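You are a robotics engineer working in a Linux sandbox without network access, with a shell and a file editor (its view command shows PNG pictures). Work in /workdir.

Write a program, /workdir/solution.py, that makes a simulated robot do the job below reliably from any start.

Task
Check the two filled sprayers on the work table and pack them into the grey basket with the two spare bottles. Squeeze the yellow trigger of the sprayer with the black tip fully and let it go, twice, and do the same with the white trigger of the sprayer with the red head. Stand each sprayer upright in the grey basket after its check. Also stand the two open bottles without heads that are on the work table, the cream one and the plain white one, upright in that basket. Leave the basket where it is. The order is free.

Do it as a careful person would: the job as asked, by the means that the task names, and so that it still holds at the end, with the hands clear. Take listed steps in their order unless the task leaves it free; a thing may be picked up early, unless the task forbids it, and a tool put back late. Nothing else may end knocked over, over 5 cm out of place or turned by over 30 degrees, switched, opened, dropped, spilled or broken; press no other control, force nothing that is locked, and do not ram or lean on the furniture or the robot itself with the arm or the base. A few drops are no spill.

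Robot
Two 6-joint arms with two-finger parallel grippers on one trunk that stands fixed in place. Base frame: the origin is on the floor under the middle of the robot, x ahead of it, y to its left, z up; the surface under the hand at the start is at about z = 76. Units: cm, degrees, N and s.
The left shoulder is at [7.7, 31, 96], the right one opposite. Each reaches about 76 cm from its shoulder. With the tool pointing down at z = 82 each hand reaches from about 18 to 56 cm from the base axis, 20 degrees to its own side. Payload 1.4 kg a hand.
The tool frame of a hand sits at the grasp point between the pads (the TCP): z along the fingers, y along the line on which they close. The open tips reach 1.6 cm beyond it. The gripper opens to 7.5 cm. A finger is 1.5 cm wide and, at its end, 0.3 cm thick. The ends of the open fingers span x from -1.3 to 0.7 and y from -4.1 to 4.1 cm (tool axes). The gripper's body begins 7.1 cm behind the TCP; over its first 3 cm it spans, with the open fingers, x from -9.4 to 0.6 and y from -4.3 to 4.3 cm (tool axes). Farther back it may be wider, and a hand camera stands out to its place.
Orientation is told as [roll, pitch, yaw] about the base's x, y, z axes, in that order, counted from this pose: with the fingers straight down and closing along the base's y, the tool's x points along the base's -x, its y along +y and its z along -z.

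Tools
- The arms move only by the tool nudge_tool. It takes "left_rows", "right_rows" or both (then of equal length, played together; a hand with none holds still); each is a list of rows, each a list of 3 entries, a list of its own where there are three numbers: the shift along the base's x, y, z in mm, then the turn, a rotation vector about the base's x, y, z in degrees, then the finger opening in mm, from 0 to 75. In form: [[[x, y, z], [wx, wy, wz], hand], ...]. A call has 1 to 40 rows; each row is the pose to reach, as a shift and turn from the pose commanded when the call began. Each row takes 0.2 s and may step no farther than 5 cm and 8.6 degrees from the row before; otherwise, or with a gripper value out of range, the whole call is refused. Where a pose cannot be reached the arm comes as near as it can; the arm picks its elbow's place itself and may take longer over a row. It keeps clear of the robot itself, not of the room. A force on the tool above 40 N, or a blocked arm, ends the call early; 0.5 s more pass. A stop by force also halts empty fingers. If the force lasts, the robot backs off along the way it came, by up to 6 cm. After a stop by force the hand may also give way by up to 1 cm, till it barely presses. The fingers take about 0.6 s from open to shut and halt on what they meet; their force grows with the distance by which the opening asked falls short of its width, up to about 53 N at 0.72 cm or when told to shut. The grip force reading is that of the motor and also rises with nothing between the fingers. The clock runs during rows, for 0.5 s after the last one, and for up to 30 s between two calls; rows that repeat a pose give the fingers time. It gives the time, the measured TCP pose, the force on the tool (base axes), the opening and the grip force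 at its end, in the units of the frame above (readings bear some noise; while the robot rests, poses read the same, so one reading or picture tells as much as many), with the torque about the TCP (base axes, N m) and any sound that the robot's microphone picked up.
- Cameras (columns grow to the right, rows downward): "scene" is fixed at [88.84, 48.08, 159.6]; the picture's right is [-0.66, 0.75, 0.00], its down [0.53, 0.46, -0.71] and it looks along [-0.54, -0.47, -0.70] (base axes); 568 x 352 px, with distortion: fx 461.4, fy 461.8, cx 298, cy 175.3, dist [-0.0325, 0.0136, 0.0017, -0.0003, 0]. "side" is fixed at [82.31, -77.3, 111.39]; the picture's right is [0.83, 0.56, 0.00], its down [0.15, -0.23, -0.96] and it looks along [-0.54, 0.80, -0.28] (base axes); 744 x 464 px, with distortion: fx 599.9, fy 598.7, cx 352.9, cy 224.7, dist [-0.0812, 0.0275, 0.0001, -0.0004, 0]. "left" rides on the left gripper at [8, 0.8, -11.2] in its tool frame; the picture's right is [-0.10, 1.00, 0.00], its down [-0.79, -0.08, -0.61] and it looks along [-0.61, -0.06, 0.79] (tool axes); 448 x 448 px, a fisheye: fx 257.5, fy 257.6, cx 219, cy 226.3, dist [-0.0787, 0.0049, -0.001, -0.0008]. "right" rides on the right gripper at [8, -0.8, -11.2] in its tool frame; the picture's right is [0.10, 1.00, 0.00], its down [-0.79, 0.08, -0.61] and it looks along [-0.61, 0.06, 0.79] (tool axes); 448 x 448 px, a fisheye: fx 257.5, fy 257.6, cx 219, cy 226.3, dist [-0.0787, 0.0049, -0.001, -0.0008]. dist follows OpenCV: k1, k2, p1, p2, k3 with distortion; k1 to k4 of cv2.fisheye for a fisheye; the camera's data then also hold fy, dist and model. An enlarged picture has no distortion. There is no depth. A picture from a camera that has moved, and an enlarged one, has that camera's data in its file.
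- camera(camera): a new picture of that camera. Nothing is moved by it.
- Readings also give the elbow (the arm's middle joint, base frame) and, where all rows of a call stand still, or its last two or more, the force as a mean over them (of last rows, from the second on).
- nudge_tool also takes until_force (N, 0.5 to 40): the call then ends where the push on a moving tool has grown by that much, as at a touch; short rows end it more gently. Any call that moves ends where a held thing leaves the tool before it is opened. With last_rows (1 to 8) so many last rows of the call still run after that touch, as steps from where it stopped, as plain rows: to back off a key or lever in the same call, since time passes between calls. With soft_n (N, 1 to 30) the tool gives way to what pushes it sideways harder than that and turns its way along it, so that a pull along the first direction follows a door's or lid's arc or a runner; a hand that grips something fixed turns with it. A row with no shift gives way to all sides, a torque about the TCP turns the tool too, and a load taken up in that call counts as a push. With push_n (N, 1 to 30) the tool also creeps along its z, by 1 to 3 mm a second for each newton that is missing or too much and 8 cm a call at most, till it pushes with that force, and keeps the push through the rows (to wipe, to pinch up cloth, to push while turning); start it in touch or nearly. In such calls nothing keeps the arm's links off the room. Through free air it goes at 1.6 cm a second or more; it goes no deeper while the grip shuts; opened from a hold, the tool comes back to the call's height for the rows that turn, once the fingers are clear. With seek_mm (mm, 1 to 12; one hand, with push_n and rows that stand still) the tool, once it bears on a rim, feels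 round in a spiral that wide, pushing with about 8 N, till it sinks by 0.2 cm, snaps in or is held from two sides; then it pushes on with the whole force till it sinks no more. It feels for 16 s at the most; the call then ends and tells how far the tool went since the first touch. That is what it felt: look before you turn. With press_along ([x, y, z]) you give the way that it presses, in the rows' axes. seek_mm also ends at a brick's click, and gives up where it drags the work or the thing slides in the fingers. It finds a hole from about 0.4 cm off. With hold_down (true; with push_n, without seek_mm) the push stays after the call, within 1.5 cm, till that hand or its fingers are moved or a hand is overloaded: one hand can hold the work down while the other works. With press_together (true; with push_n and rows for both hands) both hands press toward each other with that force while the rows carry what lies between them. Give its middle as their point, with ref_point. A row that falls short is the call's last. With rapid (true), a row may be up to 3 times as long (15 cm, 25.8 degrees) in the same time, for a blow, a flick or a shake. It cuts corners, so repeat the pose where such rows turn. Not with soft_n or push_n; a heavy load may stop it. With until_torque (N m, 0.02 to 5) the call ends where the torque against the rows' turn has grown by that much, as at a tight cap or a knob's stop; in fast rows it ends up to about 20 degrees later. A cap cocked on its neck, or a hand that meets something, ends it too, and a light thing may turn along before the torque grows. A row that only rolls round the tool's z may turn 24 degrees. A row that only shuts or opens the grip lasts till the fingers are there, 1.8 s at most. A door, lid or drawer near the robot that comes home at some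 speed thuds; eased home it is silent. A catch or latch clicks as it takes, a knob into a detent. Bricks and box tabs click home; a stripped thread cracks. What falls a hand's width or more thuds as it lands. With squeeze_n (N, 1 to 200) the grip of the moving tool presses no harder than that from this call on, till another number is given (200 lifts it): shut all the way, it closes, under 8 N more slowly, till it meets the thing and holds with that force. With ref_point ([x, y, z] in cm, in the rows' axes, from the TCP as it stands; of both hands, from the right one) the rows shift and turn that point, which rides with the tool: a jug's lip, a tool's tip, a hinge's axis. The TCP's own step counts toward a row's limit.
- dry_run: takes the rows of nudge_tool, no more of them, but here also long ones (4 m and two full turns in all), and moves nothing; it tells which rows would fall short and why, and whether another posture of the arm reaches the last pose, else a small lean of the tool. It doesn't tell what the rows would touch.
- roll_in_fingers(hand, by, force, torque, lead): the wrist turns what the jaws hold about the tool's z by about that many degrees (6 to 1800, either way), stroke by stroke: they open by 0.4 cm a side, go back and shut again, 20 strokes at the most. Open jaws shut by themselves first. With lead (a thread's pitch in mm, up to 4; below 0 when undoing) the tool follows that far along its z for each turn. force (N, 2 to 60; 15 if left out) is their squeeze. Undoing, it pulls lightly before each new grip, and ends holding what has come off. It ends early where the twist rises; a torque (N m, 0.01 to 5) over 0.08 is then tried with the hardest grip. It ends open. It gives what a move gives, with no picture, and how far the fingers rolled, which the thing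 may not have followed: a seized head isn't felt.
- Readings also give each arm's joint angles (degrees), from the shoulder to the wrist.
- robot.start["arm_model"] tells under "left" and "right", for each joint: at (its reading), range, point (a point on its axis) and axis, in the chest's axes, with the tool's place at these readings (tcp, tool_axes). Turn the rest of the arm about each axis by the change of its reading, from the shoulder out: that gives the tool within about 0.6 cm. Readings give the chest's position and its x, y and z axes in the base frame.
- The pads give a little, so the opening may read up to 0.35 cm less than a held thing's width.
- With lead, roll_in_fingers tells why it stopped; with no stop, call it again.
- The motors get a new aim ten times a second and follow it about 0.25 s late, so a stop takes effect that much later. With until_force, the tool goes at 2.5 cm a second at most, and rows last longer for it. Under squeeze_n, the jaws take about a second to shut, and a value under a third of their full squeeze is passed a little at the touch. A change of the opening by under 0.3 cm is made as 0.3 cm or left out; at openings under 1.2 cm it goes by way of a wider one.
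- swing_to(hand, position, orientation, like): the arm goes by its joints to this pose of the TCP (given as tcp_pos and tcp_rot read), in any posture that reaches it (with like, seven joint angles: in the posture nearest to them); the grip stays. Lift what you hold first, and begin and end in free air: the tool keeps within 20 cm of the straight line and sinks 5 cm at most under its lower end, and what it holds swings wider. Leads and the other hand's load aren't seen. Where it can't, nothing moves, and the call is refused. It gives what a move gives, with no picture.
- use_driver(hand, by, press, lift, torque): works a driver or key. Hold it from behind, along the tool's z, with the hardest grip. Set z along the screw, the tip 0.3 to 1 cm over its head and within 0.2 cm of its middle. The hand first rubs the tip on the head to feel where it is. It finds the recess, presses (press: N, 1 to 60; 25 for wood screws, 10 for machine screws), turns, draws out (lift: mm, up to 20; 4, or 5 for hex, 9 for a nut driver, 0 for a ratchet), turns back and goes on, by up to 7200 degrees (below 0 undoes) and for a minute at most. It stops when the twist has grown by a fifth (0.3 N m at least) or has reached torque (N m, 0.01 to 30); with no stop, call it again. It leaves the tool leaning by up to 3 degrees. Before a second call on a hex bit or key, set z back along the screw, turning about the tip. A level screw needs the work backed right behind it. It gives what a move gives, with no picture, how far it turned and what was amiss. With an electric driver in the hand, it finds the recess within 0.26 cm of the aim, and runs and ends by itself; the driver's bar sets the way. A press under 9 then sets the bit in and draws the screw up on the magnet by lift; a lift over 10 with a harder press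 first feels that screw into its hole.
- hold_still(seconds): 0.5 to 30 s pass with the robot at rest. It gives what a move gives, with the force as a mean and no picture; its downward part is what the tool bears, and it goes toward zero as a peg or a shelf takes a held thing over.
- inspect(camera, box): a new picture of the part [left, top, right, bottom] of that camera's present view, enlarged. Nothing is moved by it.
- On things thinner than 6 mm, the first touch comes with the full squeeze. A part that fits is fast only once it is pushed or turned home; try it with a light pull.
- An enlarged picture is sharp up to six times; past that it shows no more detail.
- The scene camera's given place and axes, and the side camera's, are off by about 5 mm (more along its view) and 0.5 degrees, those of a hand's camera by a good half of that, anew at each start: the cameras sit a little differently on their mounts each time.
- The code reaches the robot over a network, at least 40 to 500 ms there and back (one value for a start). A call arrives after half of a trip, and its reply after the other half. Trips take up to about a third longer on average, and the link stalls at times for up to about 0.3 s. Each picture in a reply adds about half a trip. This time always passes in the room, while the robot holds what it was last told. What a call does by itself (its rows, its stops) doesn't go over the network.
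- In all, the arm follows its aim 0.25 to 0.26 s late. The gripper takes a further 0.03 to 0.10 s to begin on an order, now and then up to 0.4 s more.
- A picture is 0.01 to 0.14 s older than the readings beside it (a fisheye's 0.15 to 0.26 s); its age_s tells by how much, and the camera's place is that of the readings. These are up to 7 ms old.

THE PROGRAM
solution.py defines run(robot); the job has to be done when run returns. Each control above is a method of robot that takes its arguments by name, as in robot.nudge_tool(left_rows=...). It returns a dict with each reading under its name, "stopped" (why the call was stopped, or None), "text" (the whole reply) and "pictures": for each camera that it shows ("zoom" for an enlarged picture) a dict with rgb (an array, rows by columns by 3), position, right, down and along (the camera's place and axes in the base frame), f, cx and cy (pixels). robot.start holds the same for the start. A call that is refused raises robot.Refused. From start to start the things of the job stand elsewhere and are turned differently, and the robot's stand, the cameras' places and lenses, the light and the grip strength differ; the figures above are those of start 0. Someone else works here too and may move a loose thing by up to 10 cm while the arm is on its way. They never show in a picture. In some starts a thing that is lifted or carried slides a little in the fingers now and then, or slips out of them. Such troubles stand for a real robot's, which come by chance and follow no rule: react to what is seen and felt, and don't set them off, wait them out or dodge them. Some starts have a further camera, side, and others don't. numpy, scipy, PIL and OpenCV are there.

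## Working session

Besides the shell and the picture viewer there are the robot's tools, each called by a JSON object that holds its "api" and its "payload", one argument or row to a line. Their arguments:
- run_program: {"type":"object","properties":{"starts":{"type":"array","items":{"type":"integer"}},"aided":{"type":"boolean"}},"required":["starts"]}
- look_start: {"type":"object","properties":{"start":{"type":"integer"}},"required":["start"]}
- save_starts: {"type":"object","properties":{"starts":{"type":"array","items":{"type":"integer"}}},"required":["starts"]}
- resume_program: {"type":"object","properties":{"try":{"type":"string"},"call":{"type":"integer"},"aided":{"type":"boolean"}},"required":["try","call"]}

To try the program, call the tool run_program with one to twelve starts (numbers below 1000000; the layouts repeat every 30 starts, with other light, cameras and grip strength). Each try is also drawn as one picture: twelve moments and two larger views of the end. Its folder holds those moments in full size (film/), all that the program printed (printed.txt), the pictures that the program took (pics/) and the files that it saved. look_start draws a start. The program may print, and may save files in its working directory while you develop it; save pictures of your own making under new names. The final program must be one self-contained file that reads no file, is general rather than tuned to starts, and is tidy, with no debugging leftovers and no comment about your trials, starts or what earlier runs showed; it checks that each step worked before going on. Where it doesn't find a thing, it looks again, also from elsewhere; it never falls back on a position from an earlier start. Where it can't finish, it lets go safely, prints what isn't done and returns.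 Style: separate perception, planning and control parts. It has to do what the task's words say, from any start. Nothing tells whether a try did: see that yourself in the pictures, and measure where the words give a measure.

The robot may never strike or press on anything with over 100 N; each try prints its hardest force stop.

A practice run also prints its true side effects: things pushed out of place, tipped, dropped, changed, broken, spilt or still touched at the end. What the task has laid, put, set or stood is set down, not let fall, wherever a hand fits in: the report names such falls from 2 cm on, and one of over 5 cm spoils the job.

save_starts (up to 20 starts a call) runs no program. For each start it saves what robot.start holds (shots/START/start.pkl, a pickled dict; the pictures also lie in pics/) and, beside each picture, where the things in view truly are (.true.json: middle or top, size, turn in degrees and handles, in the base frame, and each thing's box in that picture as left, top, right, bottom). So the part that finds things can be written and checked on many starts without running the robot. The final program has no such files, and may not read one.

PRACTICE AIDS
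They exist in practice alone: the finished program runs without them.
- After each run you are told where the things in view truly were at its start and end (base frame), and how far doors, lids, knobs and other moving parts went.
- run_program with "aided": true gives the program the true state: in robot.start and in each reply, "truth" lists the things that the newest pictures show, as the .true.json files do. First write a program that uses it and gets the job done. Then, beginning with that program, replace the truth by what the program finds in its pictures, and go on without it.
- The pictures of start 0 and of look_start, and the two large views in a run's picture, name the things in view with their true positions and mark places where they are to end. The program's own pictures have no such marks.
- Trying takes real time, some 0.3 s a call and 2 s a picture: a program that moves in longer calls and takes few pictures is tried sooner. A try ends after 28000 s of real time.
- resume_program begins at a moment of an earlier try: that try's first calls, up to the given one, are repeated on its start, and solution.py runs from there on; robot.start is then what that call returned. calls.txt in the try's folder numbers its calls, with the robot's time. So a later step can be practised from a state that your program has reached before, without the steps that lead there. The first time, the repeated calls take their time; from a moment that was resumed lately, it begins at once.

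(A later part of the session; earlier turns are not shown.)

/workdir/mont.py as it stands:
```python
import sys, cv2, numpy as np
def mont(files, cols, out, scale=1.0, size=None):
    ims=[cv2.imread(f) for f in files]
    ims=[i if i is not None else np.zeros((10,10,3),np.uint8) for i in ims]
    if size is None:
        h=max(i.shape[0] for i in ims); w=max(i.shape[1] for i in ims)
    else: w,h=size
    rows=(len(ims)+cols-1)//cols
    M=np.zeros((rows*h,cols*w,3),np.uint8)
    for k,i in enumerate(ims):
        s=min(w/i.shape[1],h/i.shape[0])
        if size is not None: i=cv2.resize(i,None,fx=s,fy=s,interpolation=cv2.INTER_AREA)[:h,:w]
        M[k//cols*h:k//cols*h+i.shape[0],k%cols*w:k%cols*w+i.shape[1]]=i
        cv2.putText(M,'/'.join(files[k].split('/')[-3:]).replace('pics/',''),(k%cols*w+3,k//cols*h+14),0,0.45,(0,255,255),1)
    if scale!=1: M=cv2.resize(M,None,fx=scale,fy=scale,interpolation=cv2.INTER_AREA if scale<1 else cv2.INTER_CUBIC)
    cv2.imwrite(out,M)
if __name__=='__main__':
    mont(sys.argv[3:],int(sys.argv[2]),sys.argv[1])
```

View /workdir/v/a.png

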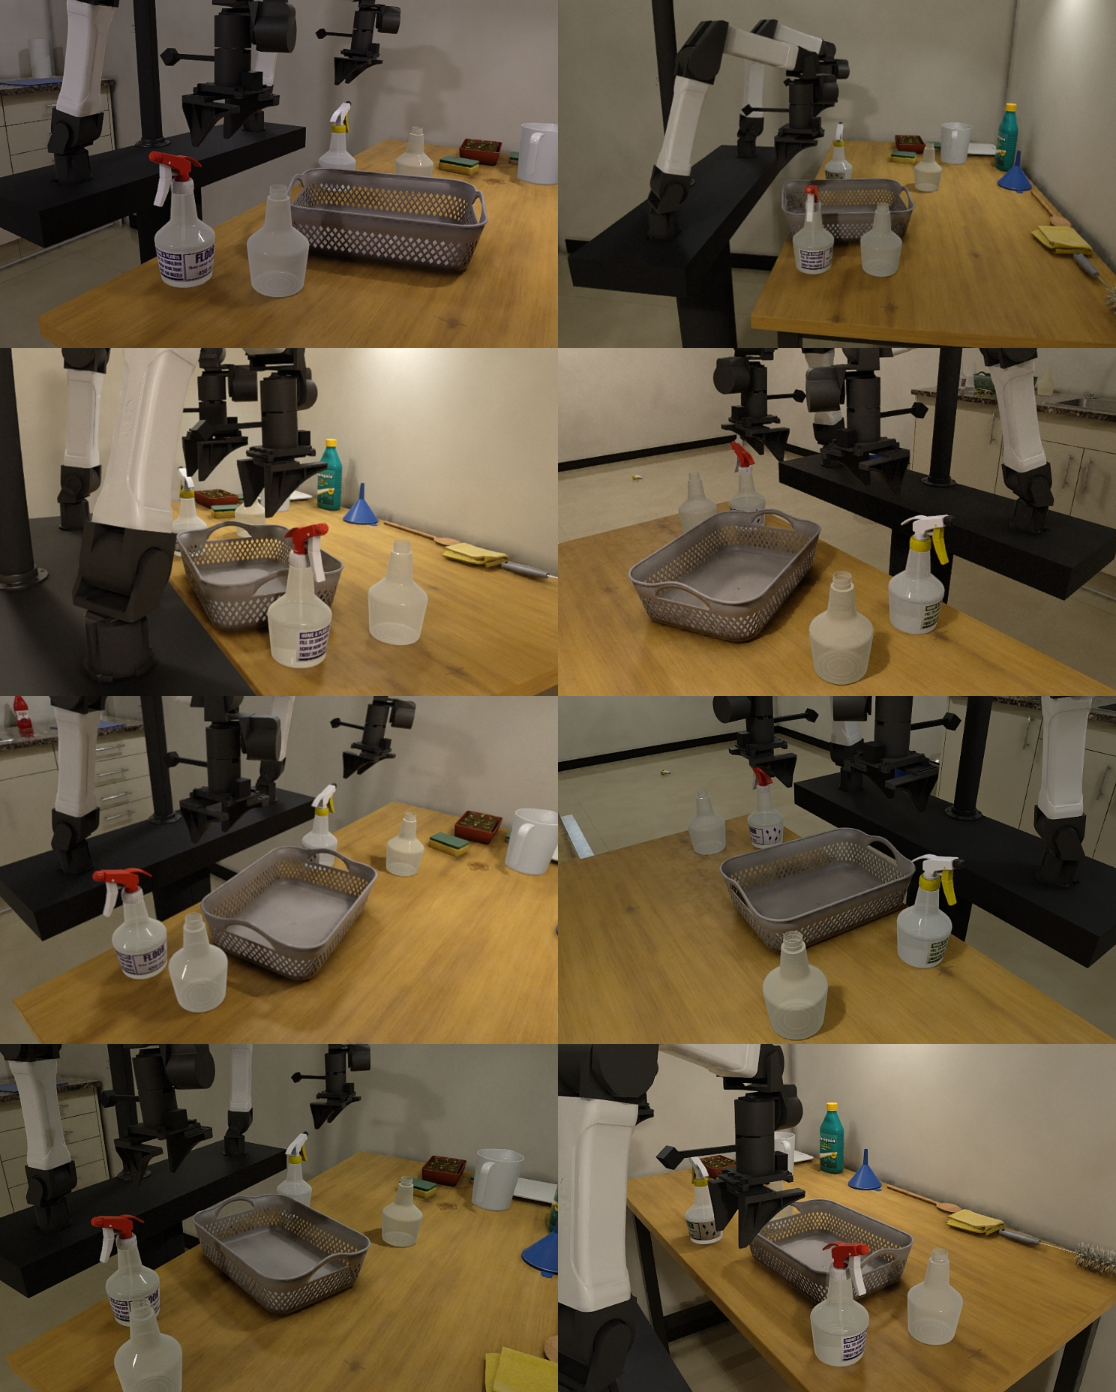

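```bash
cd /workdir; cat > kin.py <<'E'
import numpy as np, pickle
from scipy.spatial.transform import Rotation as Rot
R0=np.diag([-1.,1,-1])
def rpy2R(r): return Rot.from_euler('xyz',r,degrees=True).as_matrix()@R0
def R2rpy(R): return Rot.from_matrix(R@R0).as_euler('xyz',degrees=True)
def rodr(a,t):
    K=np.array([[0,-a[2],a[1]],[a[2],0,-a[0]],[-a[1],a[0],0]])
    return np.eye(3)+np.sin(t)*K+(1-np.cos(t))*K@K
class Arm:
    def __init__(s,start,h):
        m=start['arm_model'][h]; k=[0,1,3,4,5,6]
        C=np.array(start['chest axes']).T; c=np.array(start['chest position'])
        s.at=np.array(m['at'])[k]; s.rng=np.array(m['range'])[k]
        s.pt=np.array(m['point'])[k]@C.T+c; s.ax=np.array(m['axis'])[k]@C.T
        s.ax/=np.linalg.norm(s.ax,axis=1)[:,None]
        s.tcp=C@np.array(m['tcp'])+c; s.R=C@np.array(m['tool_axes']).T
    def fk(s,q):
        R=np.eye(3); t=np.zeros(3); P=[];A=[]
        for i in range(6):
            P.append(R@s.pt[i]+t); A.append(R@s.ax[i])
            r=rodr(s.ax[i],np.radians(q[i]-s.at[i]))
            t=t+R@(s.pt[i]-r@s.pt[i]); R=R@r
        return R@s.tcp+t,R@s.R,np.array(P),np.array(A)
    def ik(s,p,R,q=None,n=60):
        q=(s.at if q is None else q).copy()
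        for _ in range(n):
            pp,RR,P,A=s.fk(q)
            e=np.r_[p-pp,20*Rot.from_matrix(R@RR.T).as_rotvec()]
            if np.linalg.norm(e)<1e-2: break
            J=np.c_[np.cross(A,pp-P),20*A].T
            d=np.degrees(J.T@np.linalg.solve(J@J.T+0.3*np.eye(6),e))
            d*=min(1,20/np.abs(d).max())
            q=np.clip(q+d,s.rng[:,0],s.rng[:,1])
        return q,np.linalg.norm(e)
if __name__=='__main__':
    st=pickle.load(open('shots/0/start.pkl','rb'))
    a=Arm(st,'left')
    np.set_printoptions(precision=1,suppress=True,linewidth=160)
    p,R,P,A=a.fk(np.array([0,0,90,90,90,0.])); print(p,R,P,A)
    for x in (27,32,37,42):
        for pitch in (30,45,60,75,90):
            out=[]
            for back in (0,4,8):
                R=rpy2R([0,-pitch,0]); q,e=a.ik(np.array([x,27,91.])-back*R[:,2],R); out.append(f'{q} {e:.1f}')
            print(x,pitch,*out)
    for pitch in (0,10,20,30,45,60):
      for z in (90,105):
        for x in np.arange(45,90,.5):
            q,e=a.ik(np.array([x,30,z]),rpy2R([0,-pitch,0]))
            if e>.1: break
        print('pitch',pitch,'z',z,'reach',x-6.5,q)
E
python3 kin.py
cat > solution.py <<'E'
import numpy as np, cv2, pickle
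def run(robot):
    s=robot.start
    print(s.keys())
    pics={}
    def proj(c,P):
        d=np.array(P)-c['position']; z=d@c['along']
        return np.array([c['cx']+c['f']*(d@c['right'])/z, c['cy']+c['f']*(d@c['down'])/z]), c['f']/z
    for cam in ('side','scene'):
        c=s['pictures'][cam]
        T=[(t['name'],t['centre']) for t in s['truth'] if t['name'] in('red spray head','black-tipped spray head')]
        T=[(n,[p[0],p[1],93],7) for n,p in T]+[('b',[t['centre'][0],t['centre'][1],84],11) for t in s['truth'] if t['name']=='spray bottle']
        T+=[(h,np.array(s[h+'_tcp_pos'])+[0,0,9],17) for h in('left','right')]
        for n,p,r in T:
            u,k=proj(c,p)
            box=[int(u[0]-r*k),int(u[1]-r*k),int(u[0]+r*k),int(u[1]+r*k)]
            try:
                z=robot.inspect(camera=cam,box=box)
                print(cam,n,p,box,z['pictures']['zoom']['rgb'].shape,{k:v for k,v in z['pictures']['zoom'].items() if k!='rgb'})
            except robot.Refused as e: print(cam,n,box,e)
    print(z['text'])
E
```

```text
[ 28.1  30.  104.4] [[-1.  0.  0.]
 [ 0.  1. -0.]
 [-0. -0. -1.]] [[  6.   30.   91.9]
 [  8.   30.   96. ]
 [  8.   30.  122.4]
 [ 32.5  30.  128.4]
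 [ 36.4  30.  121. ]
 [ 32.5  30.  117.5]] [[ 0.  0. -1.]
 [ 0.  1.  0.]
 [ 0.  1.  0.]
 [ 0.  1.  0.]
 [ 1. -0.  0.]
 [-0.  0.  1.]]
27 30 [ 10.3 -31.2 145.3  36.3  95.2   9. ] 0.0 [ 11.7 -37.4 139.9  48.   95.8  10.2] 0.0 [ 13.5 -41.3 133.3  58.8  96.7  11.8] 0.0
27 45 [ 13.7 -47.7 157.3  26.2  99.6   9.8] 0.0 [ 17.5 -56.7 152.3  40.8 102.3  12.6] 0.0 [ 24.2 -62.1 145.8  53.9 106.8  17.6] 0.0
27 60 [ 18.9 -66.6 169.2  18.8 106.3   9.7] 0.0 [ 29.4 -78.9 163.8  38.6 115.2  15.7] 0.0 [ 58.  -78.9 155.5  60.8 137.2  38.6] 0.0
27 75 [ 26.3 -88.  175.   19.5 115.4   7.3] 2.6 [ 53.8 -88.  172.3  48.9 141.2  19.5] 7.4 [120.9 -29.2 166.4  88.  149.1 118. ] 9.8
27 90 [ 34.6 -88.  175.   19.9 124.6   0. ] 6.6 [ 89.8 -88.  175.   64.7 178.   56.9] 2.6 [-148.   -31.1  161.1   88.    84.4 -118. ] 27.4
32 30 [  8.  -18.  138.   30.2  94.    6.9] 0.0 [  8.8 -24.7 134.1  40.9  94.4   7.6] 0.0 [  9.7 -29.6 128.8  51.2  94.8   8.5] 0.0
32 45 [  9.8 -31.2 152.1  14.5  96.9   7. ] 0.0 [ 11.7 -41.5 149.3  27.8  98.2   8.3] 0.0 [ 14.4 -49.3 144.8  40.5 100.1  10.3] 0.0
32 60 [ 12.3 -43.1 166.2  -2.6 100.6   6.2] 0.0 [ 16.2 -59.7 164.3  16.4 104.    8.3] 0.0 [ 23.6 -71.6 159.8  34.  110.3  12.3] 0.0
32 75 [ 15.2 -51.4 175.  -23.6 104.7   4. ] 5.2 [ 22.6 -84.4 175.   11.7 111.8   6.2] 3.3 [ 41.9 -88.  172.4  40.1 130.2  13.1] 6.2
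32 90 [ 17.8 -88.  175.  -12.2 107.8   0. ] 16.1 [ 29.3 -88.  175.    8.5 119.3   0. ] 7.0 [ 67.1 -88.  175.   51.6 157.2   0.2] 17.4
37 30 [  6.5  -6.2 128.9  27.4  93.2   5.6] 0.0 [  7.  -12.8 126.2  36.7  93.5   6.1] 0.0 [  7.6 -18.1 122.1  46.2  93.8   6.6] 0.0
37 45 [  7.7 -17.1 144.4   7.9  95.4   5.4] 0.0 [  8.8 -27.1 143.5  18.9  96.2   6.2] 0.0 [ 10.2 -35.8 140.9  30.3  97.2   7.3] 0.0
37 60 [  9.1 -24.2 159.5 -15.   97.9   4.6] 0.0 [ 11.1 -39.6 160.5  -0.4  99.6   5.6] 0.0 [ 14.2 -53.8 159.1  15.5 102.3   7.2] 0.0
37 75 [ 10.6 -20.  173.6 -48.4 100.2   2.8] 0.0 [ 13.8 -45.4 175.  -26.6 103.4   3.6] 2.2 [ 19.8 -74.7 175.    3.8 109.1   5.3] 1.7
37 90 [ 11.8  18.6 175.  -88.  101.8   0. ] 8.1 [ 16.2 -88.  175.  -15.8 106.2   0. ] 18.1 [ 25.3 -88.  175.    1.6 115.3   0. ] 9.3
42 30 [  5.5   4.7 118.3  27.2  92.7   4.7] 0.0 [  5.8  -1.7 116.6  35.2  92.9   5.1] 0.0 [  6.2  -7.  113.5  43.6  93.1   5.4] 0.0
42 45 [  6.3  -5.  135.    5.1  94.4   4.4] 0.0 [  7.  -14.3 135.7  13.9  94.9   5. ] 0.0 [  7.9 -22.9 134.7  23.5  95.6   5.6] 0.0
42 60 [  7.2 -10.  150.6 -20.4  96.2   3.6] 0.0 [  8.4 -23.  153.7 -10.5  97.3   4.2] 0.0 [ 10.1 -36.3 154.7   2.   98.8   5.1] 0.0
42 75 [  8.1  -4.5 163.9 -54.2  97.9   2.1] 0.0 [  9.9 -20.1 170.2 -44.9  99.6   2.6] 0.0 [ 12.7 -41.7 174.1 -27.1 102.3   3.3] 0.0
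42 90 [  8.8  19.4 172.6 -88.   98.8   0. ] 7.7 [ 11.1  18.7 175.  -88.  101.1   0. ] 8.0 [ 14.8  18.4 175.  -88.  104.8   0. ] 8.8
pitch 0 z 90 reach 45.0 [ 0.  62.2 28.4 88.  90.   0. ]
pitch 0 z 105 reach 38.5 [ 0.  43.7 22.  87.8 90.   0. ]
pitch 10 z 90 reach 50.0 [ 0.  71.3  9.5 88.  90.   0. ]
pitch 10 z 105 reach 38.5 [ 0.  34.2 41.9 88.  90.   0. ]
pitch 20 z 90 reach 54.5 [ 0.  71.5 10.1 78.3 90.   0. ]
pitch 20 z 105 reach 44.5 [ 0.  41.7 30.1 88.  90.   0. ]
pitch 30 z 90 reach 59.0 [ 0.  72.9  9.9 67.1 90.   0. ]
pitch 30 z 105 reach 50.5 [ 0.  53.7  9.9 86.1 90.   0. ]
pitch 45 z 90 reach 65.5 [ 0.  79.   4.2 51.4 90.   0. ]
pitch 45 z 105 reach 58.5 [ 0.  52.4 21.  61.2 90.   0. ]
pitch 60 z 90 reach 71.0 [ 0.  77.2 17.8 24.9 90.   0. ]
pitch 60 z 105 reach 66.0 [ 0.  59.6 17.9 42.4 90.   0. ]
```

{"api": "run_program", "payload": {
  "starts": [3],
  "aided": true
}}

```text
start 3: the program ran to its end; ended at 4 s after 16 calls; force stops 0; side effects: none; picture: runs/003_start3/film.png
truly, at the start (base frame, cm): black-tipped spray head trigger middle [37.0, 30.4, 92.4], turned to -0.0 degrees (shut 0.0, open 20.0); spray bottle middle [37.0, 27.0, 83.7], turned -90.0 degrees; grey basket top [55.0, -1.3, 76.3], turned -150.0 degrees; red spray head trigger middle [37.0, -30.5, 92.4], turned to -0.0 degrees (shut 0.0, open 20.0); spray bottle middle [37.0, -27.0, 83.7], turned 90.0 degrees; spray bottle middle [48.8, -30.5, 83.7], turned 4.0 degrees; spray bottle middle [54.2, 27.6, 83.7], turned -92.0 degrees; red spray head middle [37.0, -27.4, 86.8], turned 90.0 degrees; red spray head nozzle middle [37.0, -31.9, 96.3], turned to 90.0 degrees (shut 0.0, open 90.0); black-tipped spray head middle [37.0, 27.4, 86.8], turned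 -90.0 degrees; black-tipped spray head nozzle middle [37.0, 31.9, 96.3], turned to 90.0 degrees (shut 0.0, open 90.0); basket middle [55.0, -1.3, 81.3], turned -150.0 degrees
truly, at the end (base frame, cm): black-tipped spray head trigger middle [37.0, 30.4, 92.4], turned to -0.0 degrees (shut 0.0, open 20.0); spray bottle middle [37.0, 27.0, 83.7], turned -90.0 degrees; grey basket top [55.0, -1.3, 76.3], turned -150.0 degrees; red spray head trigger middle [37.0, -30.5, 92.4], turned to -0.0 degrees (shut 0.0, open 20.0); spray bottle middle [37.0, -27.0, 83.7], turned 90.0 degrees; spray bottle middle [48.8, -30.5, 83.7], turned 4.0 degrees; spray bottle middle [54.2, 27.6, 83.7], turned -92.0 degrees; red spray head middle [37.0, -27.4, 86.8], turned 90.0 degrees; red spray head nozzle middle [37.0, -31.9, 96.3], turned to 90.0 degrees (shut 0.0, open 90.0); black-tipped spray head middle [37.0, 27.4, 86.8], turned -90.0 degrees; black-tipped spray head nozzle middle [37.0, 31.9, 96.3], turned to 90.0 degrees (shut 0.0, open 90.0); basket middle [55.0, -1.3, 81.3], turned -150.0 degrees
truly, parts that move: black-tipped spray head trigger turns from 0 (shut) to 20 (open) degrees: -0 at the start, -0 to -0 on the way, -0 at the end; red spray head trigger turns from 0 (shut) to 20 (open) degrees: -0 at the start, -0 to -0 on the way, -0 at the end; red spray head nozzle turns from 0 (shut) to 90 (open) degrees: 90 at the start, 90 to 90 on the way, 90 at the end; black-tipped spray head nozzle turns from 0 (shut) to 90 (open) degrees: 90 at the start, 90 to 90 on the way, 90 at the end
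4
side right [182, -12, 385, 191] -12 is not a number from 0 to 464
scene red spray head [37.0, -27.4, 93] [182, 162, 246, 226] (351, 568, 3) {'position': array([ 89.58, -48.84, 149.83]), 'right': array([0.6556, 0.7551, 0.    ]), 'down': array([ 0.5197, -0.4512, -0.7255]), 'along': array([-0.5479,  0.4756, -0.6882]), 'f': 1952.2, 'cx': 744.9, 'cy': 73.1, 'age_s': 0.026}
scene black-tipped spray head [37.0, 27.4, 93] [353, 81, 400, 129] (351, 568, 3) {'position': array([ 89.58, -48.84, 149.83]), 'right': array([0.6556, 0.7551, 0.    ]), 'down': array([ 0.5197, -0.4512, -0.7255]), 'along': array([-0.5479,  0.4756, -0.6882]), 'f': 2579.9, 'cx': -287.0, 'cy': 686.4, 'age_s': 0.032}
scene b [37.0, 27.0, 84] [336, 95, 407, 166] (351, 568, 3) {'position': array([ 89.58, -48.84, 149.83]), 'right': array([0.6556, 0.7551, 0.    ]), 'down': array([ 0.5197, -0.4512, -0.7255]), 'along': array([-0.5479,  0.4756, -0.6882]), 'f': 1750.9, 'cx': -78.7, 'cy': 396.8, 'age_s': 0.028}
scene b [37.0, -27.0, 84] [175, 173, 268, 266] (351, 568, 3) {'position': array([ 89.58, -48.84, 149.83]), 'right': array([0.6556, 0.7551, 0.    ]), 'down': array([ 0.5197, -0.4512, -0.7255]), 'along': array([-0.5479,  0.4756, -0.6882]), 'f': 1340.9, 'cx': 572.7, 'cy': 8.9, 'age_s': 0.054}
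scene b [48.8, -30.5, 84] [186, 209, 289, 311] (351, 568, 3) {'position': array([ 89.58, -48.84, 149.83]), 'right': array([0.6556, 0.7551, 0.    ]), 'down': array([ 0.5197, -0.4512, -0.7255]), 'along': array([-0.5479,  0.4756, -0.6882]), 'f': 1219.9, 'cx': 492.0, 'cy': -115.4, 'age_s': 0.026}
scene b [54.2, 27.6, 84] [380, 118, 458, 196] (351, 568, 3) {'position': array([ 89.58, -48.84, 149.83]), 'right': array([0.6556, 0.7551, 0.    ]), 'down': array([ 0.5197, -0.4512, -0.7255]), 'along': array([-0.5479,  0.4756, -0.6882]), 'f': 1594.1, 'cx': -260.4, 'cy': 258.5, 'age_s': 0.056}
scene left [ 31.04  12.16 105.49] [261, 8, 394, 141] (351, 568, 3) {'position': array([ 89.58, -48.84, 149.83]), 'right': array([0.6556, 0.7551, 0.    ]), 'down': array([ 0.5197, -0.4512, -0.7255]), 'along': array([-0.5479,  0.4756, -0.6882]), 'f': 927.7, 'cx': 206.0, 'cy': 440.1, 'age_s': 0.028}
scene right [ 34.29 -19.46 105.44] [150, 47, 311, 209] (351, 568, 3) {'position': array([ 89.58, -48.84, 149.83]), 'right': array([0.6556, 0.7551, 0.    ]), 'down': array([ 0.5197, -0.4512, -0.7255]), 'along': array([-0.5479,  0.4756, -0.6882]), 'f': 765.8, 'cx': 430.3, 'cy': 278.4, 'age_s': 0.054}
2.15 times; it has an f, cx and cy of its own
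```

```bash
cd /workdir; ls runs/003_start3 runs/003_start3/pics; cat runs/003_start3/printed.txt | cut -c1-150 | head -12; cat runs/003_start3/calls.txt | head -5; python3 mont.py v/a.png 2 $(ls runs/003_start3/pics/*zoom.png | head -6)
```

```text
runs/003_start3:
calls.txt
film
film.png
pics
printed.txt
solution.py

runs/003_start3/pics:
000_left.json
000_left.png
000_right.json
000_right.png
000_scene.json
000_scene.png
000_side.json
000_side.png
001_zoom.json
001_zoom.png
002_zoom.json
002_zoom.png
003_zoom.json
003_zoom.png
004_zoom.json
004_zoom.png
005_zoom.json
005_zoom.png
006_zoom.json
006_zoom.png
007_zoom.json
007_zoom.png
008_zoom.json
008_zoom.png
009_zoom.json
009_zoom.png
010_zoom.json
010_zoom.png
011_zoom.json
011_zoom.png
012_zoom.json
012_zoom.png
013_zoom.json
013_zoom.png
dict_keys(['stopped', 'text', 'time', 'left_tcp_pos', 'left_tcp_rot', 'left_contact_force', 'left_torque', 'left_grip_width', 'left_finger_force', 'le
side red spray head [37.0, -27.4, 93] [211, 116, 289, 193] (462, 744, 3) {'position': array([ 89.97,  66.27, 121.66]), 'right': array([-0.7722,  0.635
side black-tipped spray head [37.0, 27.4, 93] [432, 190, 552, 310] (462, 744, 3) {'position': array([ 89.97,  66.27, 121.66]), 'right': array([-0.7722
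side b [37.0, 27.0, 84] [393, 226, 573, 406] (462, 744, 3) {'position': array([ 89.97,  66.27, 121.66]), 'right': array([-0.7722,  0.6354,  0.    ]), 
side b [37.0, -27.0, 84] [195, 143, 313, 260] (462, 744, 3) {'position': array([ 89.97,  66.27, 121.66]), 'right': array([-0.7722,  0.6354,  0.    ]),
side b [48.8, -30.5, 84] [126, 149, 248, 272] (462, 744, 3) {'position': array([ 89.97,  66.27, 121.66]), 'right': array([-0.7722,  0.6354,  0.    ]),
side b [276, 267, 487, 477] 477 is not a number from 0 to 464
side left [308, -11, 564, 244] -11 is not a number from 0 to 464
side right [182, -12, 385, 191] -12 is not a number from 0 to 464
scene red spray head [37.0, -27.4, 93] [182, 162, 246, 226] (351, 568, 3) {'position': array([ 89.58, -48.84, 149.83]), 'right': array([0.6556, 0.7551
scene black-tipped spray head [37.0, 27.4, 93] [353, 81, 400, 129] (351, 568, 3) {'position': array([ 89.58, -48.84, 149.83]), 'right': array([0.6556,
scene b [37.0, 27.0, 84] [336, 95, 407, 166] (351, 568, 3) {'position': array([ 89.58, -48.84, 149.83]), 'right': array([0.6556, 0.7551, 0.    ]), 'do
1 0.1 s inspect
2 0.4 s inspect
3 0.6 s inspect
4 0.9 s inspect
5 1.1 s inspect
```

View /workdir/v/a.png

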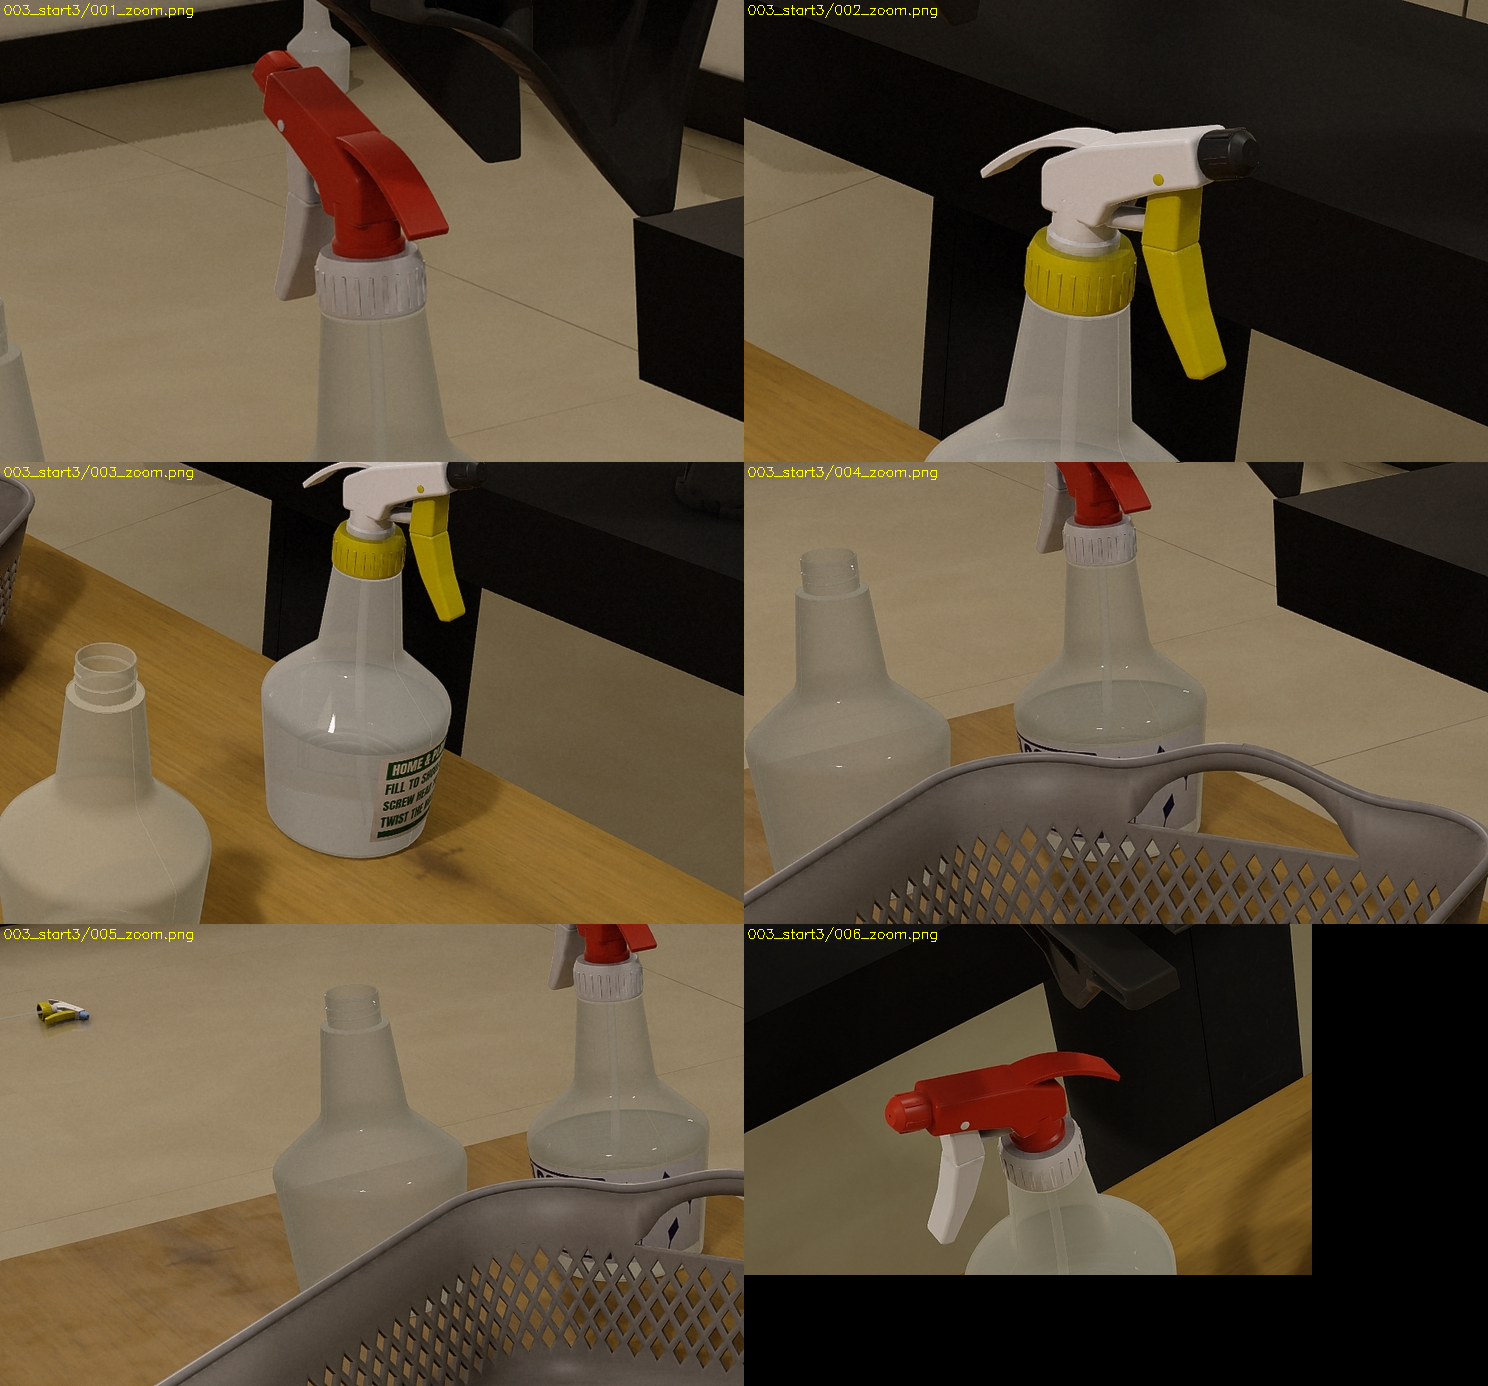

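```bash
cd /workdir; cat > cam.py <<'E'
import numpy as np, cv2, json
class Cam:
    def __init__(s,d):
        s.p=np.array(d['position'],float); s.R=np.array([d['right'],d['down'],d['along']],float)
        u,_,v=np.linalg.svd(s.R); s.R=u@v
        s.f=np.array([d['f'],d.get('fy',d['f'])]); s.c=np.array([d['cx'],d['cy']]); s.k=d.get('dist'); s.model=d.get('model')
        s.rgb=d.get('rgb')
    def proj(s,P):
        X=(np.asarray(P,float)-s.p)@s.R.T
        if s.model=='fisheye':
            r=np.hypot(X[...,0],X[...,1]); t=np.arctan2(r,X[...,2]); k=s.k; t2=t*t
            x=X[...,:2]*(t*(1+t2*(k[0]+t2*(k[1]+t2*(k[2]+t2*k[3]))))/np.maximum(r,1e-9))[...,None]
        else:
            x=X[...,:2]/X[...,2:]
            if s.model=='radial':
                k=s.k; a,b=x[...,0],x[...,1]; r2=a*a+b*b; g=1+r2*(k[0]+r2*(k[1]+r2*k[4]))
                x=np.stack([a*g+2*k[2]*a*b+k[3]*(r2+2*a*a),b*g+k[2]*(r2+2*b*b)+2*k[3]*a*b],-1)
        return x*s.f+s.c
    def ray(s,uv):
        uv=np.asarray(uv,float); x=(uv-s.c)/s.f
        if s.model=='fisheye':
            r=np.linalg.norm(x,axis=-1); t=r.copy(); k=s.k
            for _ in range(12): t2=t*t; t=r/(1+t2*(k[0]+t2*(k[1]+t2*(k[2]+t2*k[3]))))
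            d=np.concatenate([x*(np.sin(t)/np.maximum(r,1e-9))[...,None],np.cos(t)[...,None]],-1)
        else:
            if s.model=='radial':
                x=cv2.undistortPoints(x.reshape(-1,1,2),np.eye(3),np.array(s.k)).reshape(x.shape)
            d=np.concatenate([x,np.ones(x.shape[:-1]+(1,))],-1); d/=np.linalg.norm(d,axis=-1,keepdims=True)
        return d@s.R
def load(f):
    f=f.rsplit('.',1)[0]; d=json.load(open(f+'.json')); d['rgb']=cv2.imread(f+'.png')[...,::-1].copy(); return Cam(d)
def rectify(c,o,a,b,ra,rb,k=40,gain=1.5,step=1):
    A=np.arange(ra[0],ra[1],1/k); B=np.arange(rb[1],rb[0],-1/k)
    P=np.array(o)+A[None,:,None]*np.array(a)+B[:,None,None]*np.array(b)
    uv=c.proj(P).astype(np.float32)
    im=cv2.remap(c.rgb[...,::-1],uv[...,0],uv[...,1],cv2.INTER_CUBIC)
    im=(255*np.clip(im/255*gain,0,1)**0.8).astype(np.uint8); g=im.copy()
    for x in range(int(np.ceil(ra[0])),int(ra[1])+1):
        if x%step: continue
        u=int((x-ra[0])*k); cv2.line(g,(u,0),(u,im.shape[0]),(255,255,0),1); cv2.putText(im,str(x),(u+2,12),0,.4,(0,255,0))
    for y in range(int(np.ceil(rb[0])),int(rb[1])+1):
        if y%step: continue
        v=int((rb[1]-y)*k); cv2.line(g,(0,v),(im.shape[1],v),(255,255,0),1); cv2.putText(im,str(y),(2,v-2),0,.4,(0,255,0))
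    return cv2.addWeighted(im,.7,g,.3,0)
E
python3 - <<'E'
import pickle,numpy as np
for i in range(40):
    s=pickle.load(open(f'/workdir/shots/{i}/start.pkl','rb'));c=s['pictures']['side']
    print(i,np.round(c['position']),end='; ')
import sys; sys.path.insert(0,'/workdir')
from cam import *
c=load('/workdir/runs/003_start3/pics/002_zoom.png')
a=rectify(c,[37,27,76],[0,1,0],[0,0,1],(-6,8),(9,23),50)
c=load('/workdir/runs/003_start3/pics/006_zoom.png')
b=rectify(c,[37,-27,76],[0,-1,0],[0,0,1],(-6,8),(9,23),50)
cv2.imwrite('/workdir/v/a.png',np.hstack([a,b]))
E
```

```text
0 [ 82. -77. 111.]; 1 [  51. -111.  128.]; 2 [  1. -73. 111.]; 3 [ 90.  66. 122.]; 4 [ 82.  65. 127.]; 5 [ 85. -59. 125.]; 6 [ 85.  72. 111.]; 7 [ 94.  69. 119.]; 8 [ 90.  70. 109.]; 9 [ 81.  61. 128.]; 10 [ 88. -73. 126.]; 11 [  87. -102.  139.]; 12 [  5. -73. 124.]; 13 [ 88. -74. 130.]; 14 [ 68.  82. 108.]; 15 [ 93.  62. 123.]; 16 [  87. -105.  116.]; 17 [ 84. -68. 114.]; 18 [ 93.  68. 116.]; 19 [ 81.  71. 108.]; 20 [ 83.  69. 122.]; 21 [ 83. -74. 111.]; 22 [ 83. -53. 126.]; 23 [  87. -111.  137.]; 24 [  9. -74. 110.]; 25 [ 85.  71. 109.]; 26 [ 89.  69. 126.]; 27 [   8. -117.  129.]; 28 [ 69.  78. 123.]; 29 [ 73. -71. 125.]; 30 [ -1. -75. 116.]; 31 [ 93.  80. 127.]; 32 [ 81.  79. 122.]; 33 [  5.  76. 111.]; 34 [ 77.  72. 117.]; 35 [ 74.  74. 108.]; 36 [ 83.  68. 127.]; 37 [  3.  72. 111.]; 38 [ 84.  73. 116.]; 39 [ 76.  70. 110.]; 
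```

View /workdir/v/a.png

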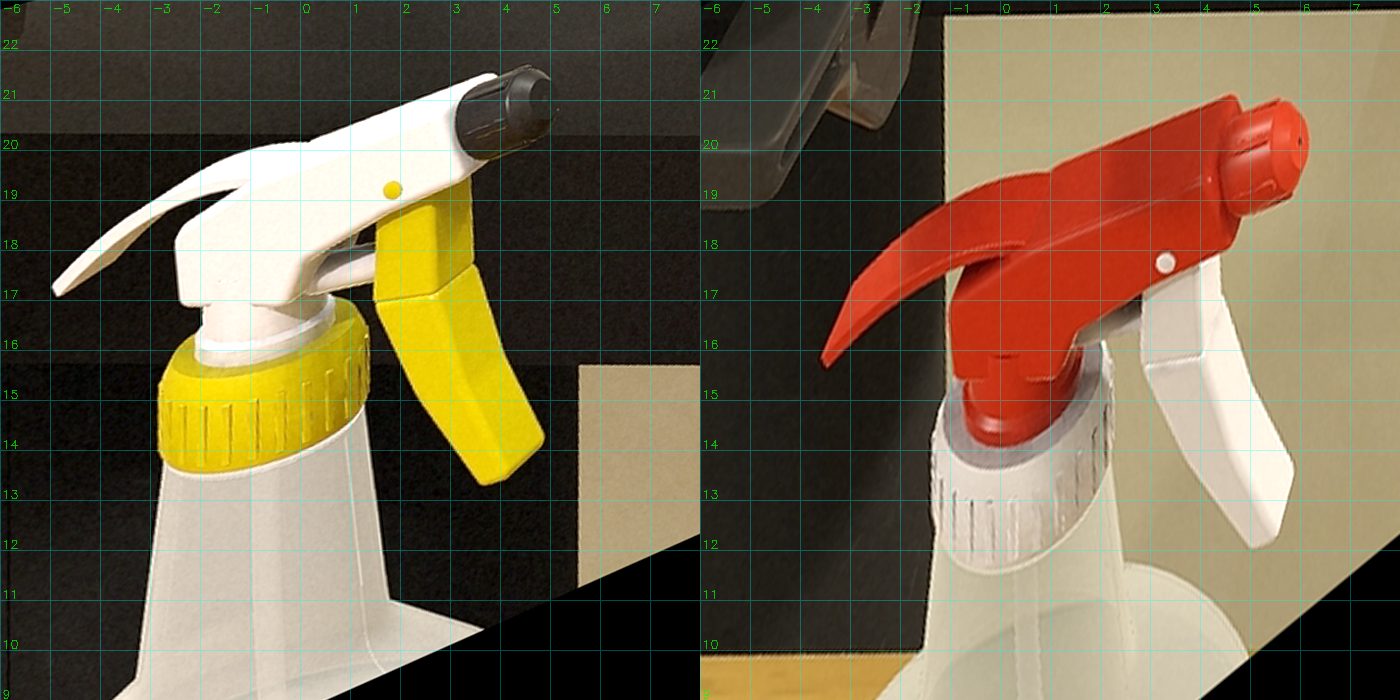

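```bash
cd /workdir; cat > explib.py <<'E'
class X:
    def __init__(s,robot):
        s.r=robot; s.last=robot.start; s.arm={h:Arm(robot.start,h) for h in('left','right')}
        s.cmd={h:s.pose(h) for h in s.arm}; s.w={h:75 for h in s.arm}
    def pose(s,h): return np.array(s.last[h+'_tcp_pos']),rpy2R(s.last[h+'_tcp_rot'])
    def q(s,h): return np.array(s.last[h+'_joint angles'])[[0,1,3,4,5,6]]
    def go(s,h,p,R,w=None,step=3,rot=6,hold=0,**kw):
        p0,R0_=s.cmd[h]; p=np.array(p,float)
        if w is not None: s.w[h]=w
        rv=Rot.from_matrix(R@R0_.T).as_rotvec(degrees=True); d=p-p0
        n=int(max(1,np.ceil(np.linalg.norm(d)/step),np.ceil(np.linalg.norm(rv)/rot)))
        rows=[[(10*d*k/n).tolist(),(rv*k/n).tolist(),s.w[h]] for k in range(1,n+1)]
        rows+=[rows[-1]]*hold
        s.last=s.r.nudge_tool(**{h+'_rows':rows},**kw); s.cmd[h]=(p,R)
        pp,RR=s.pose(h)
        print(h,'t',s.last['time'],'cmd',np.round(p,1),'err',np.round(pp-p,2),np.round(Rot.from_matrix(RR@R.T).as_rotvec(degrees=True),1),'F',s.last[h+'_contact_force'],'w',s.last[h+'_grip_width'],s.last[h+'_finger_force'],s.last['stopped'],list(s.last.get('pictures',{})))
        return s.last
    def reach(s,h,p,R,**kw):
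        s.go(h,p,R,**kw)
        for _ in range(2):
            pp,RR=s.pose(h)
            if np.linalg.norm(pp-p)<.15: break
            s.go(h,s.cmd[h][0]+p-pp,R@RR.T@s.cmd[h][1])
    def zoom(s,cam,P,r):
        c=s.r.start['pictures'][cam]; H,W=c['rgb'].shape[:2]
        d=np.array(P)-c['position']; z=d@c['along']; k=c['f']/z
        u=np.array([c['cx']+k*(d@c['right']), c['cy']+k*(d@c['down'])])
        box=[max(0,int(u[0]-r*k*W/H)),max(0,int(u[1]-r*k)),min(W,int(u[0]+r*k*W/H)),min(H,int(u[1]+r*k))]
        try: return s.r.inspect(camera=cam,box=box)
        except s.r.Refused as e: print(e)
    def T(s,name,src=None):
        return [t for t in (src or s.r.start)['truth'] if t['name']==name]
E
cat > mk.sh <<'E'
#!/bin/bash
(sed '/^if __name__/,$d' kin.py; cat explib.py; cat $1) > solution.py
E
chmod +x mk.sh
cat > e1.py <<'E'
def run(robot):
    x=X(robot); h='left'
    p,R=x.pose(h)
    r=x.go(h,p+[0,0,8],R); print(r['text']); print(r.keys())
    x.reach(h,[33,27,104],rpy2R([0,-20,0]))
    x.reach(h,[30,27,101],rpy2R([0,-45,0]))
    robot.camera(camera='left')
    x.reach(h,[30,28.7,96],rpy2R([0,-55,0]))
    robot.camera(camera='left')
    x.reach(h,[32,28.7,93.5],rpy2R([0,-60,0]))
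    robot.camera(camera='left')
    robot.camera(camera='side')
    x.zoom('side',[27,28,97],14)
    x.zoom('scene',[27,28,97],14)
    r=robot.inspect(camera='left',box=[120,60,330,270]); print({k:v for k,v in r['pictures']['zoom'].items() if k!='rgb'})
    r=robot.inspect(camera='left',box=[60,60,390,390]); print({k:v for k,v in r['pictures']['zoom'].items() if k!='rgb'})
    print(r.keys())
E
./mk.sh e1.py
```

```text
(no output)
```

{"api": "run_program", "payload": {
  "starts": [33],
  "aided": true
}}

```text
start 33: the program ran to its end; ended at 14 s after 21 calls; force stops 0; side effects: none; picture: runs/004_start33/film.png
truly, at the start (base frame, cm): black-tipped spray head trigger middle [37.0, 30.4, 92.4], turned to -0.0 degrees (shut 0.0, open 20.0); spray bottle middle [37.0, 27.0, 83.7], turned -90.0 degrees; grey basket top [55.0, -1.3, 76.3], turned -150.0 degrees; red spray head trigger middle [37.0, -30.5, 92.4], turned to -0.0 degrees (shut 0.0, open 20.0); spray bottle middle [37.0, -27.0, 83.7], turned 90.0 degrees; spray bottle middle [48.8, -30.5, 83.7], turned 4.0 degrees; spray bottle middle [54.2, 27.6, 83.7], turned -92.0 degrees; black-tipped spray head middle [37.0, 27.4, 86.8], turned -90.0 degrees; black-tipped spray head nozzle middle [37.0, 31.9, 96.3], turned to 90.0 degrees (shut 0.0, open 90.0); red spray head middle [37.0, -27.4, 86.8], turned 90.0 degrees; red spray head nozzle middle [37.0, -31.9, 96.3], turned to 90.0 degrees (shut 0.0, open 90.0); basket middle [55.0, -1.3, 81.3], turned -150.0 degrees
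truly, at the end (base frame, cm): black-tipped spray head trigger middle [37.0, 30.4, 92.4], turned to -0.0 degrees (shut 0.0, open 20.0); spray bottle middle [37.0, 27.0, 83.7], turned -90.0 degrees; grey basket top [55.0, -1.3, 76.3], turned -150.0 degrees; red spray head trigger middle [37.0, -30.5, 92.4], turned to -0.0 degrees (shut 0.0, open 20.0); spray bottle middle [37.0, -27.0, 83.7], turned 90.0 degrees; spray bottle middle [48.8, -30.5, 83.7], turned 4.0 degrees; spray bottle middle [54.2, 27.6, 83.7], turned -92.0 degrees; black-tipped spray head middle [37.0, 27.4, 86.8], turned -90.0 degrees; black-tipped spray head nozzle middle [37.0, 31.9, 96.3], turned to 90.0 degrees (shut 0.0, open 90.0); red spray head middle [37.0, -27.4, 86.8], turned 90.0 degrees; red spray head nozzle middle [37.0, -31.9, 96.3], turned to 90.0 degrees (shut 0.0, open 90.0); basket middle [55.0, -1.3, 81.3], turned -150.0 degrees; sponge middle [60.0, 60.0, 77.6]
truly, parts that move: black-tipped spray head trigger turns from 0 (shut) to 20 (open) degrees: -0 at the start, -0 to -0 on the way, -0 at the end; red spray head trigger turns from 0 (shut) to 20 (open) degrees: -0 at the start, -0 to -0 on the way, -0 at the end; black-tipped spray head nozzle turns from 0 (shut) to 90 (open) degrees: 90 at the start, 90 to 90 on the way, 90 at the end; red spray head nozzle turns from 0 (shut) to 90 (open) degrees: 90 at the start, 90 to 90 on the way, 90 at the end
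0.0]
chest position: [0.01, -0.0, 95.99]
chest axes: [[1.0, 0.0, 0.0], [0.0, 1.0, 0.0], [0.0, 0.0, 1.0]]
dict_keys(['stopped', 'text', 'time', 'left_tcp_pos', 'left_tcp_rot', 'left_contact_force', 'left_torque', 'left_grip_width', 'left_finger_force', 'left_joint angles', 'left_elbow', 'left hand out of reach, approached as far as the arm can', 'right_tcp_pos', 'right_tcp_rot', 'right_contact_force', 'right_torque', 'right_grip_width', 'right_finger_force', 'right_joint angles', 'right_elbow', "left joints allow a turn about the tool's z of", 'chest position', 'chest axes', 'truth', 'pictures'])
left t 2.7 cmd [ 33.  27. 104.] err [-0.03 -0.07 -2.31] [-0.1  0.2 -0.2] F [4.8, -0.7, 4.4] w 7.5 0.0 None []
left t 3.5 cmd [ 33.   27.1 106.3] err [-0.17 -0.11 -2.46] [-0.2 -0.3 -0.4] F [-2.9, 0.7, -4.8] w 7.5 0.0 None []
left t 4.3 cmd [ 33.2  27.1 106.5] err [-0.07 -0.14 -2.46] [-0.2 -0.6 -0.3] F [-2.3, 0.7, -2.4] w 7.5 0.0 None []
left t 6.0 cmd [ 30.  27. 101.] err [-0.02  0.11 -2.27] [-0.1  0.2 -0.3] F [1.5, 2.1, 3.3] w 7.5 0.0 None []
left t 6.9 cmd [ 30.   26.9 103.3] err [-0.11  0.1  -2.56] [-0.1  0.  -0.4] F [-0.7, 3.7, -3.4] w 7.5 0.1 None []
left t 7.7 cmd [ 30.1  26.9 103.6] err [-0.08  0.01 -2.46] [-0.1 -0.5 -0.4] F [-1.5, 2.5, -4.7] w 7.5 0.0 None []
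left t 9.1 cmd [30.  28.7 96. ] err [ 0.03  0.04 -1.98] [-0.2  0.1  0.2] F [0.6, -2.6, 3.3] w 7.5 0.0 None []
left t 9.9 cmd [30.  28.7 98. ] err [-0.08  0.07 -2.68] [0.  0.3 0. ] F [1.1, 0.5, -4.7] w 7.5 0.0 None []
left t 10.7 cmd [30.1 28.6 98.7] err [-0.06  0.13 -2.42] [ 0.  -0.3 -0.1] F [1.2, -0.8, -0.3] w 7.5 0.0 None []
left t 11.9 cmd [32.  28.7 93.5] err [-0.06 -0.03 -2.13] [-0.2 -0.2 -0.1] F [-0.9, -0.4, 2.9] w 7.5 0.1 None []
left t 12.7 cmd [32.1 28.7 95.6] err [-0.28  0.04 -2.74] [-0.3 -0.  -0.1] F [0.7, -1.0, -5.1] w 7.5 0.1 None []
left t 13.5 cmd [32.3 28.7 96.2] err [-0.15  0.02 -2.58] [-0.2 -0.2 -0.1] F [-1.6, 1.1, -4.5] w 7.5 0.0 None []
{'position': array([18.42, 29.54, 92.37]), 'right': array([0.0501, 0.9951, 0.0854]), 'down': array([-0.1389, -0.0777,  0.9873]), 'along': array([ 0.989 , -0.0614,  0.1344]), 'f': 404.2, 'cx': 208.1, 'cy': 365.4, 'age_s': 0.221}
{'position': array([18.42, 29.54, 92.37]), 'right': array([0.0501, 0.9951, 0.0854]), 'down': array([-0.1389, -0.0777,  0.9873]), 'along': array([ 0.989 , -0.0614,  0.1344]), 'f': 208.2, 'cx': 209.8, 'cy': 227.0, 'age_s': 0.238}
dict_keys(['stopped', 'text', '0.81 times; it has an f, cx and cy of its own', 'truth', 'pictures'])
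```

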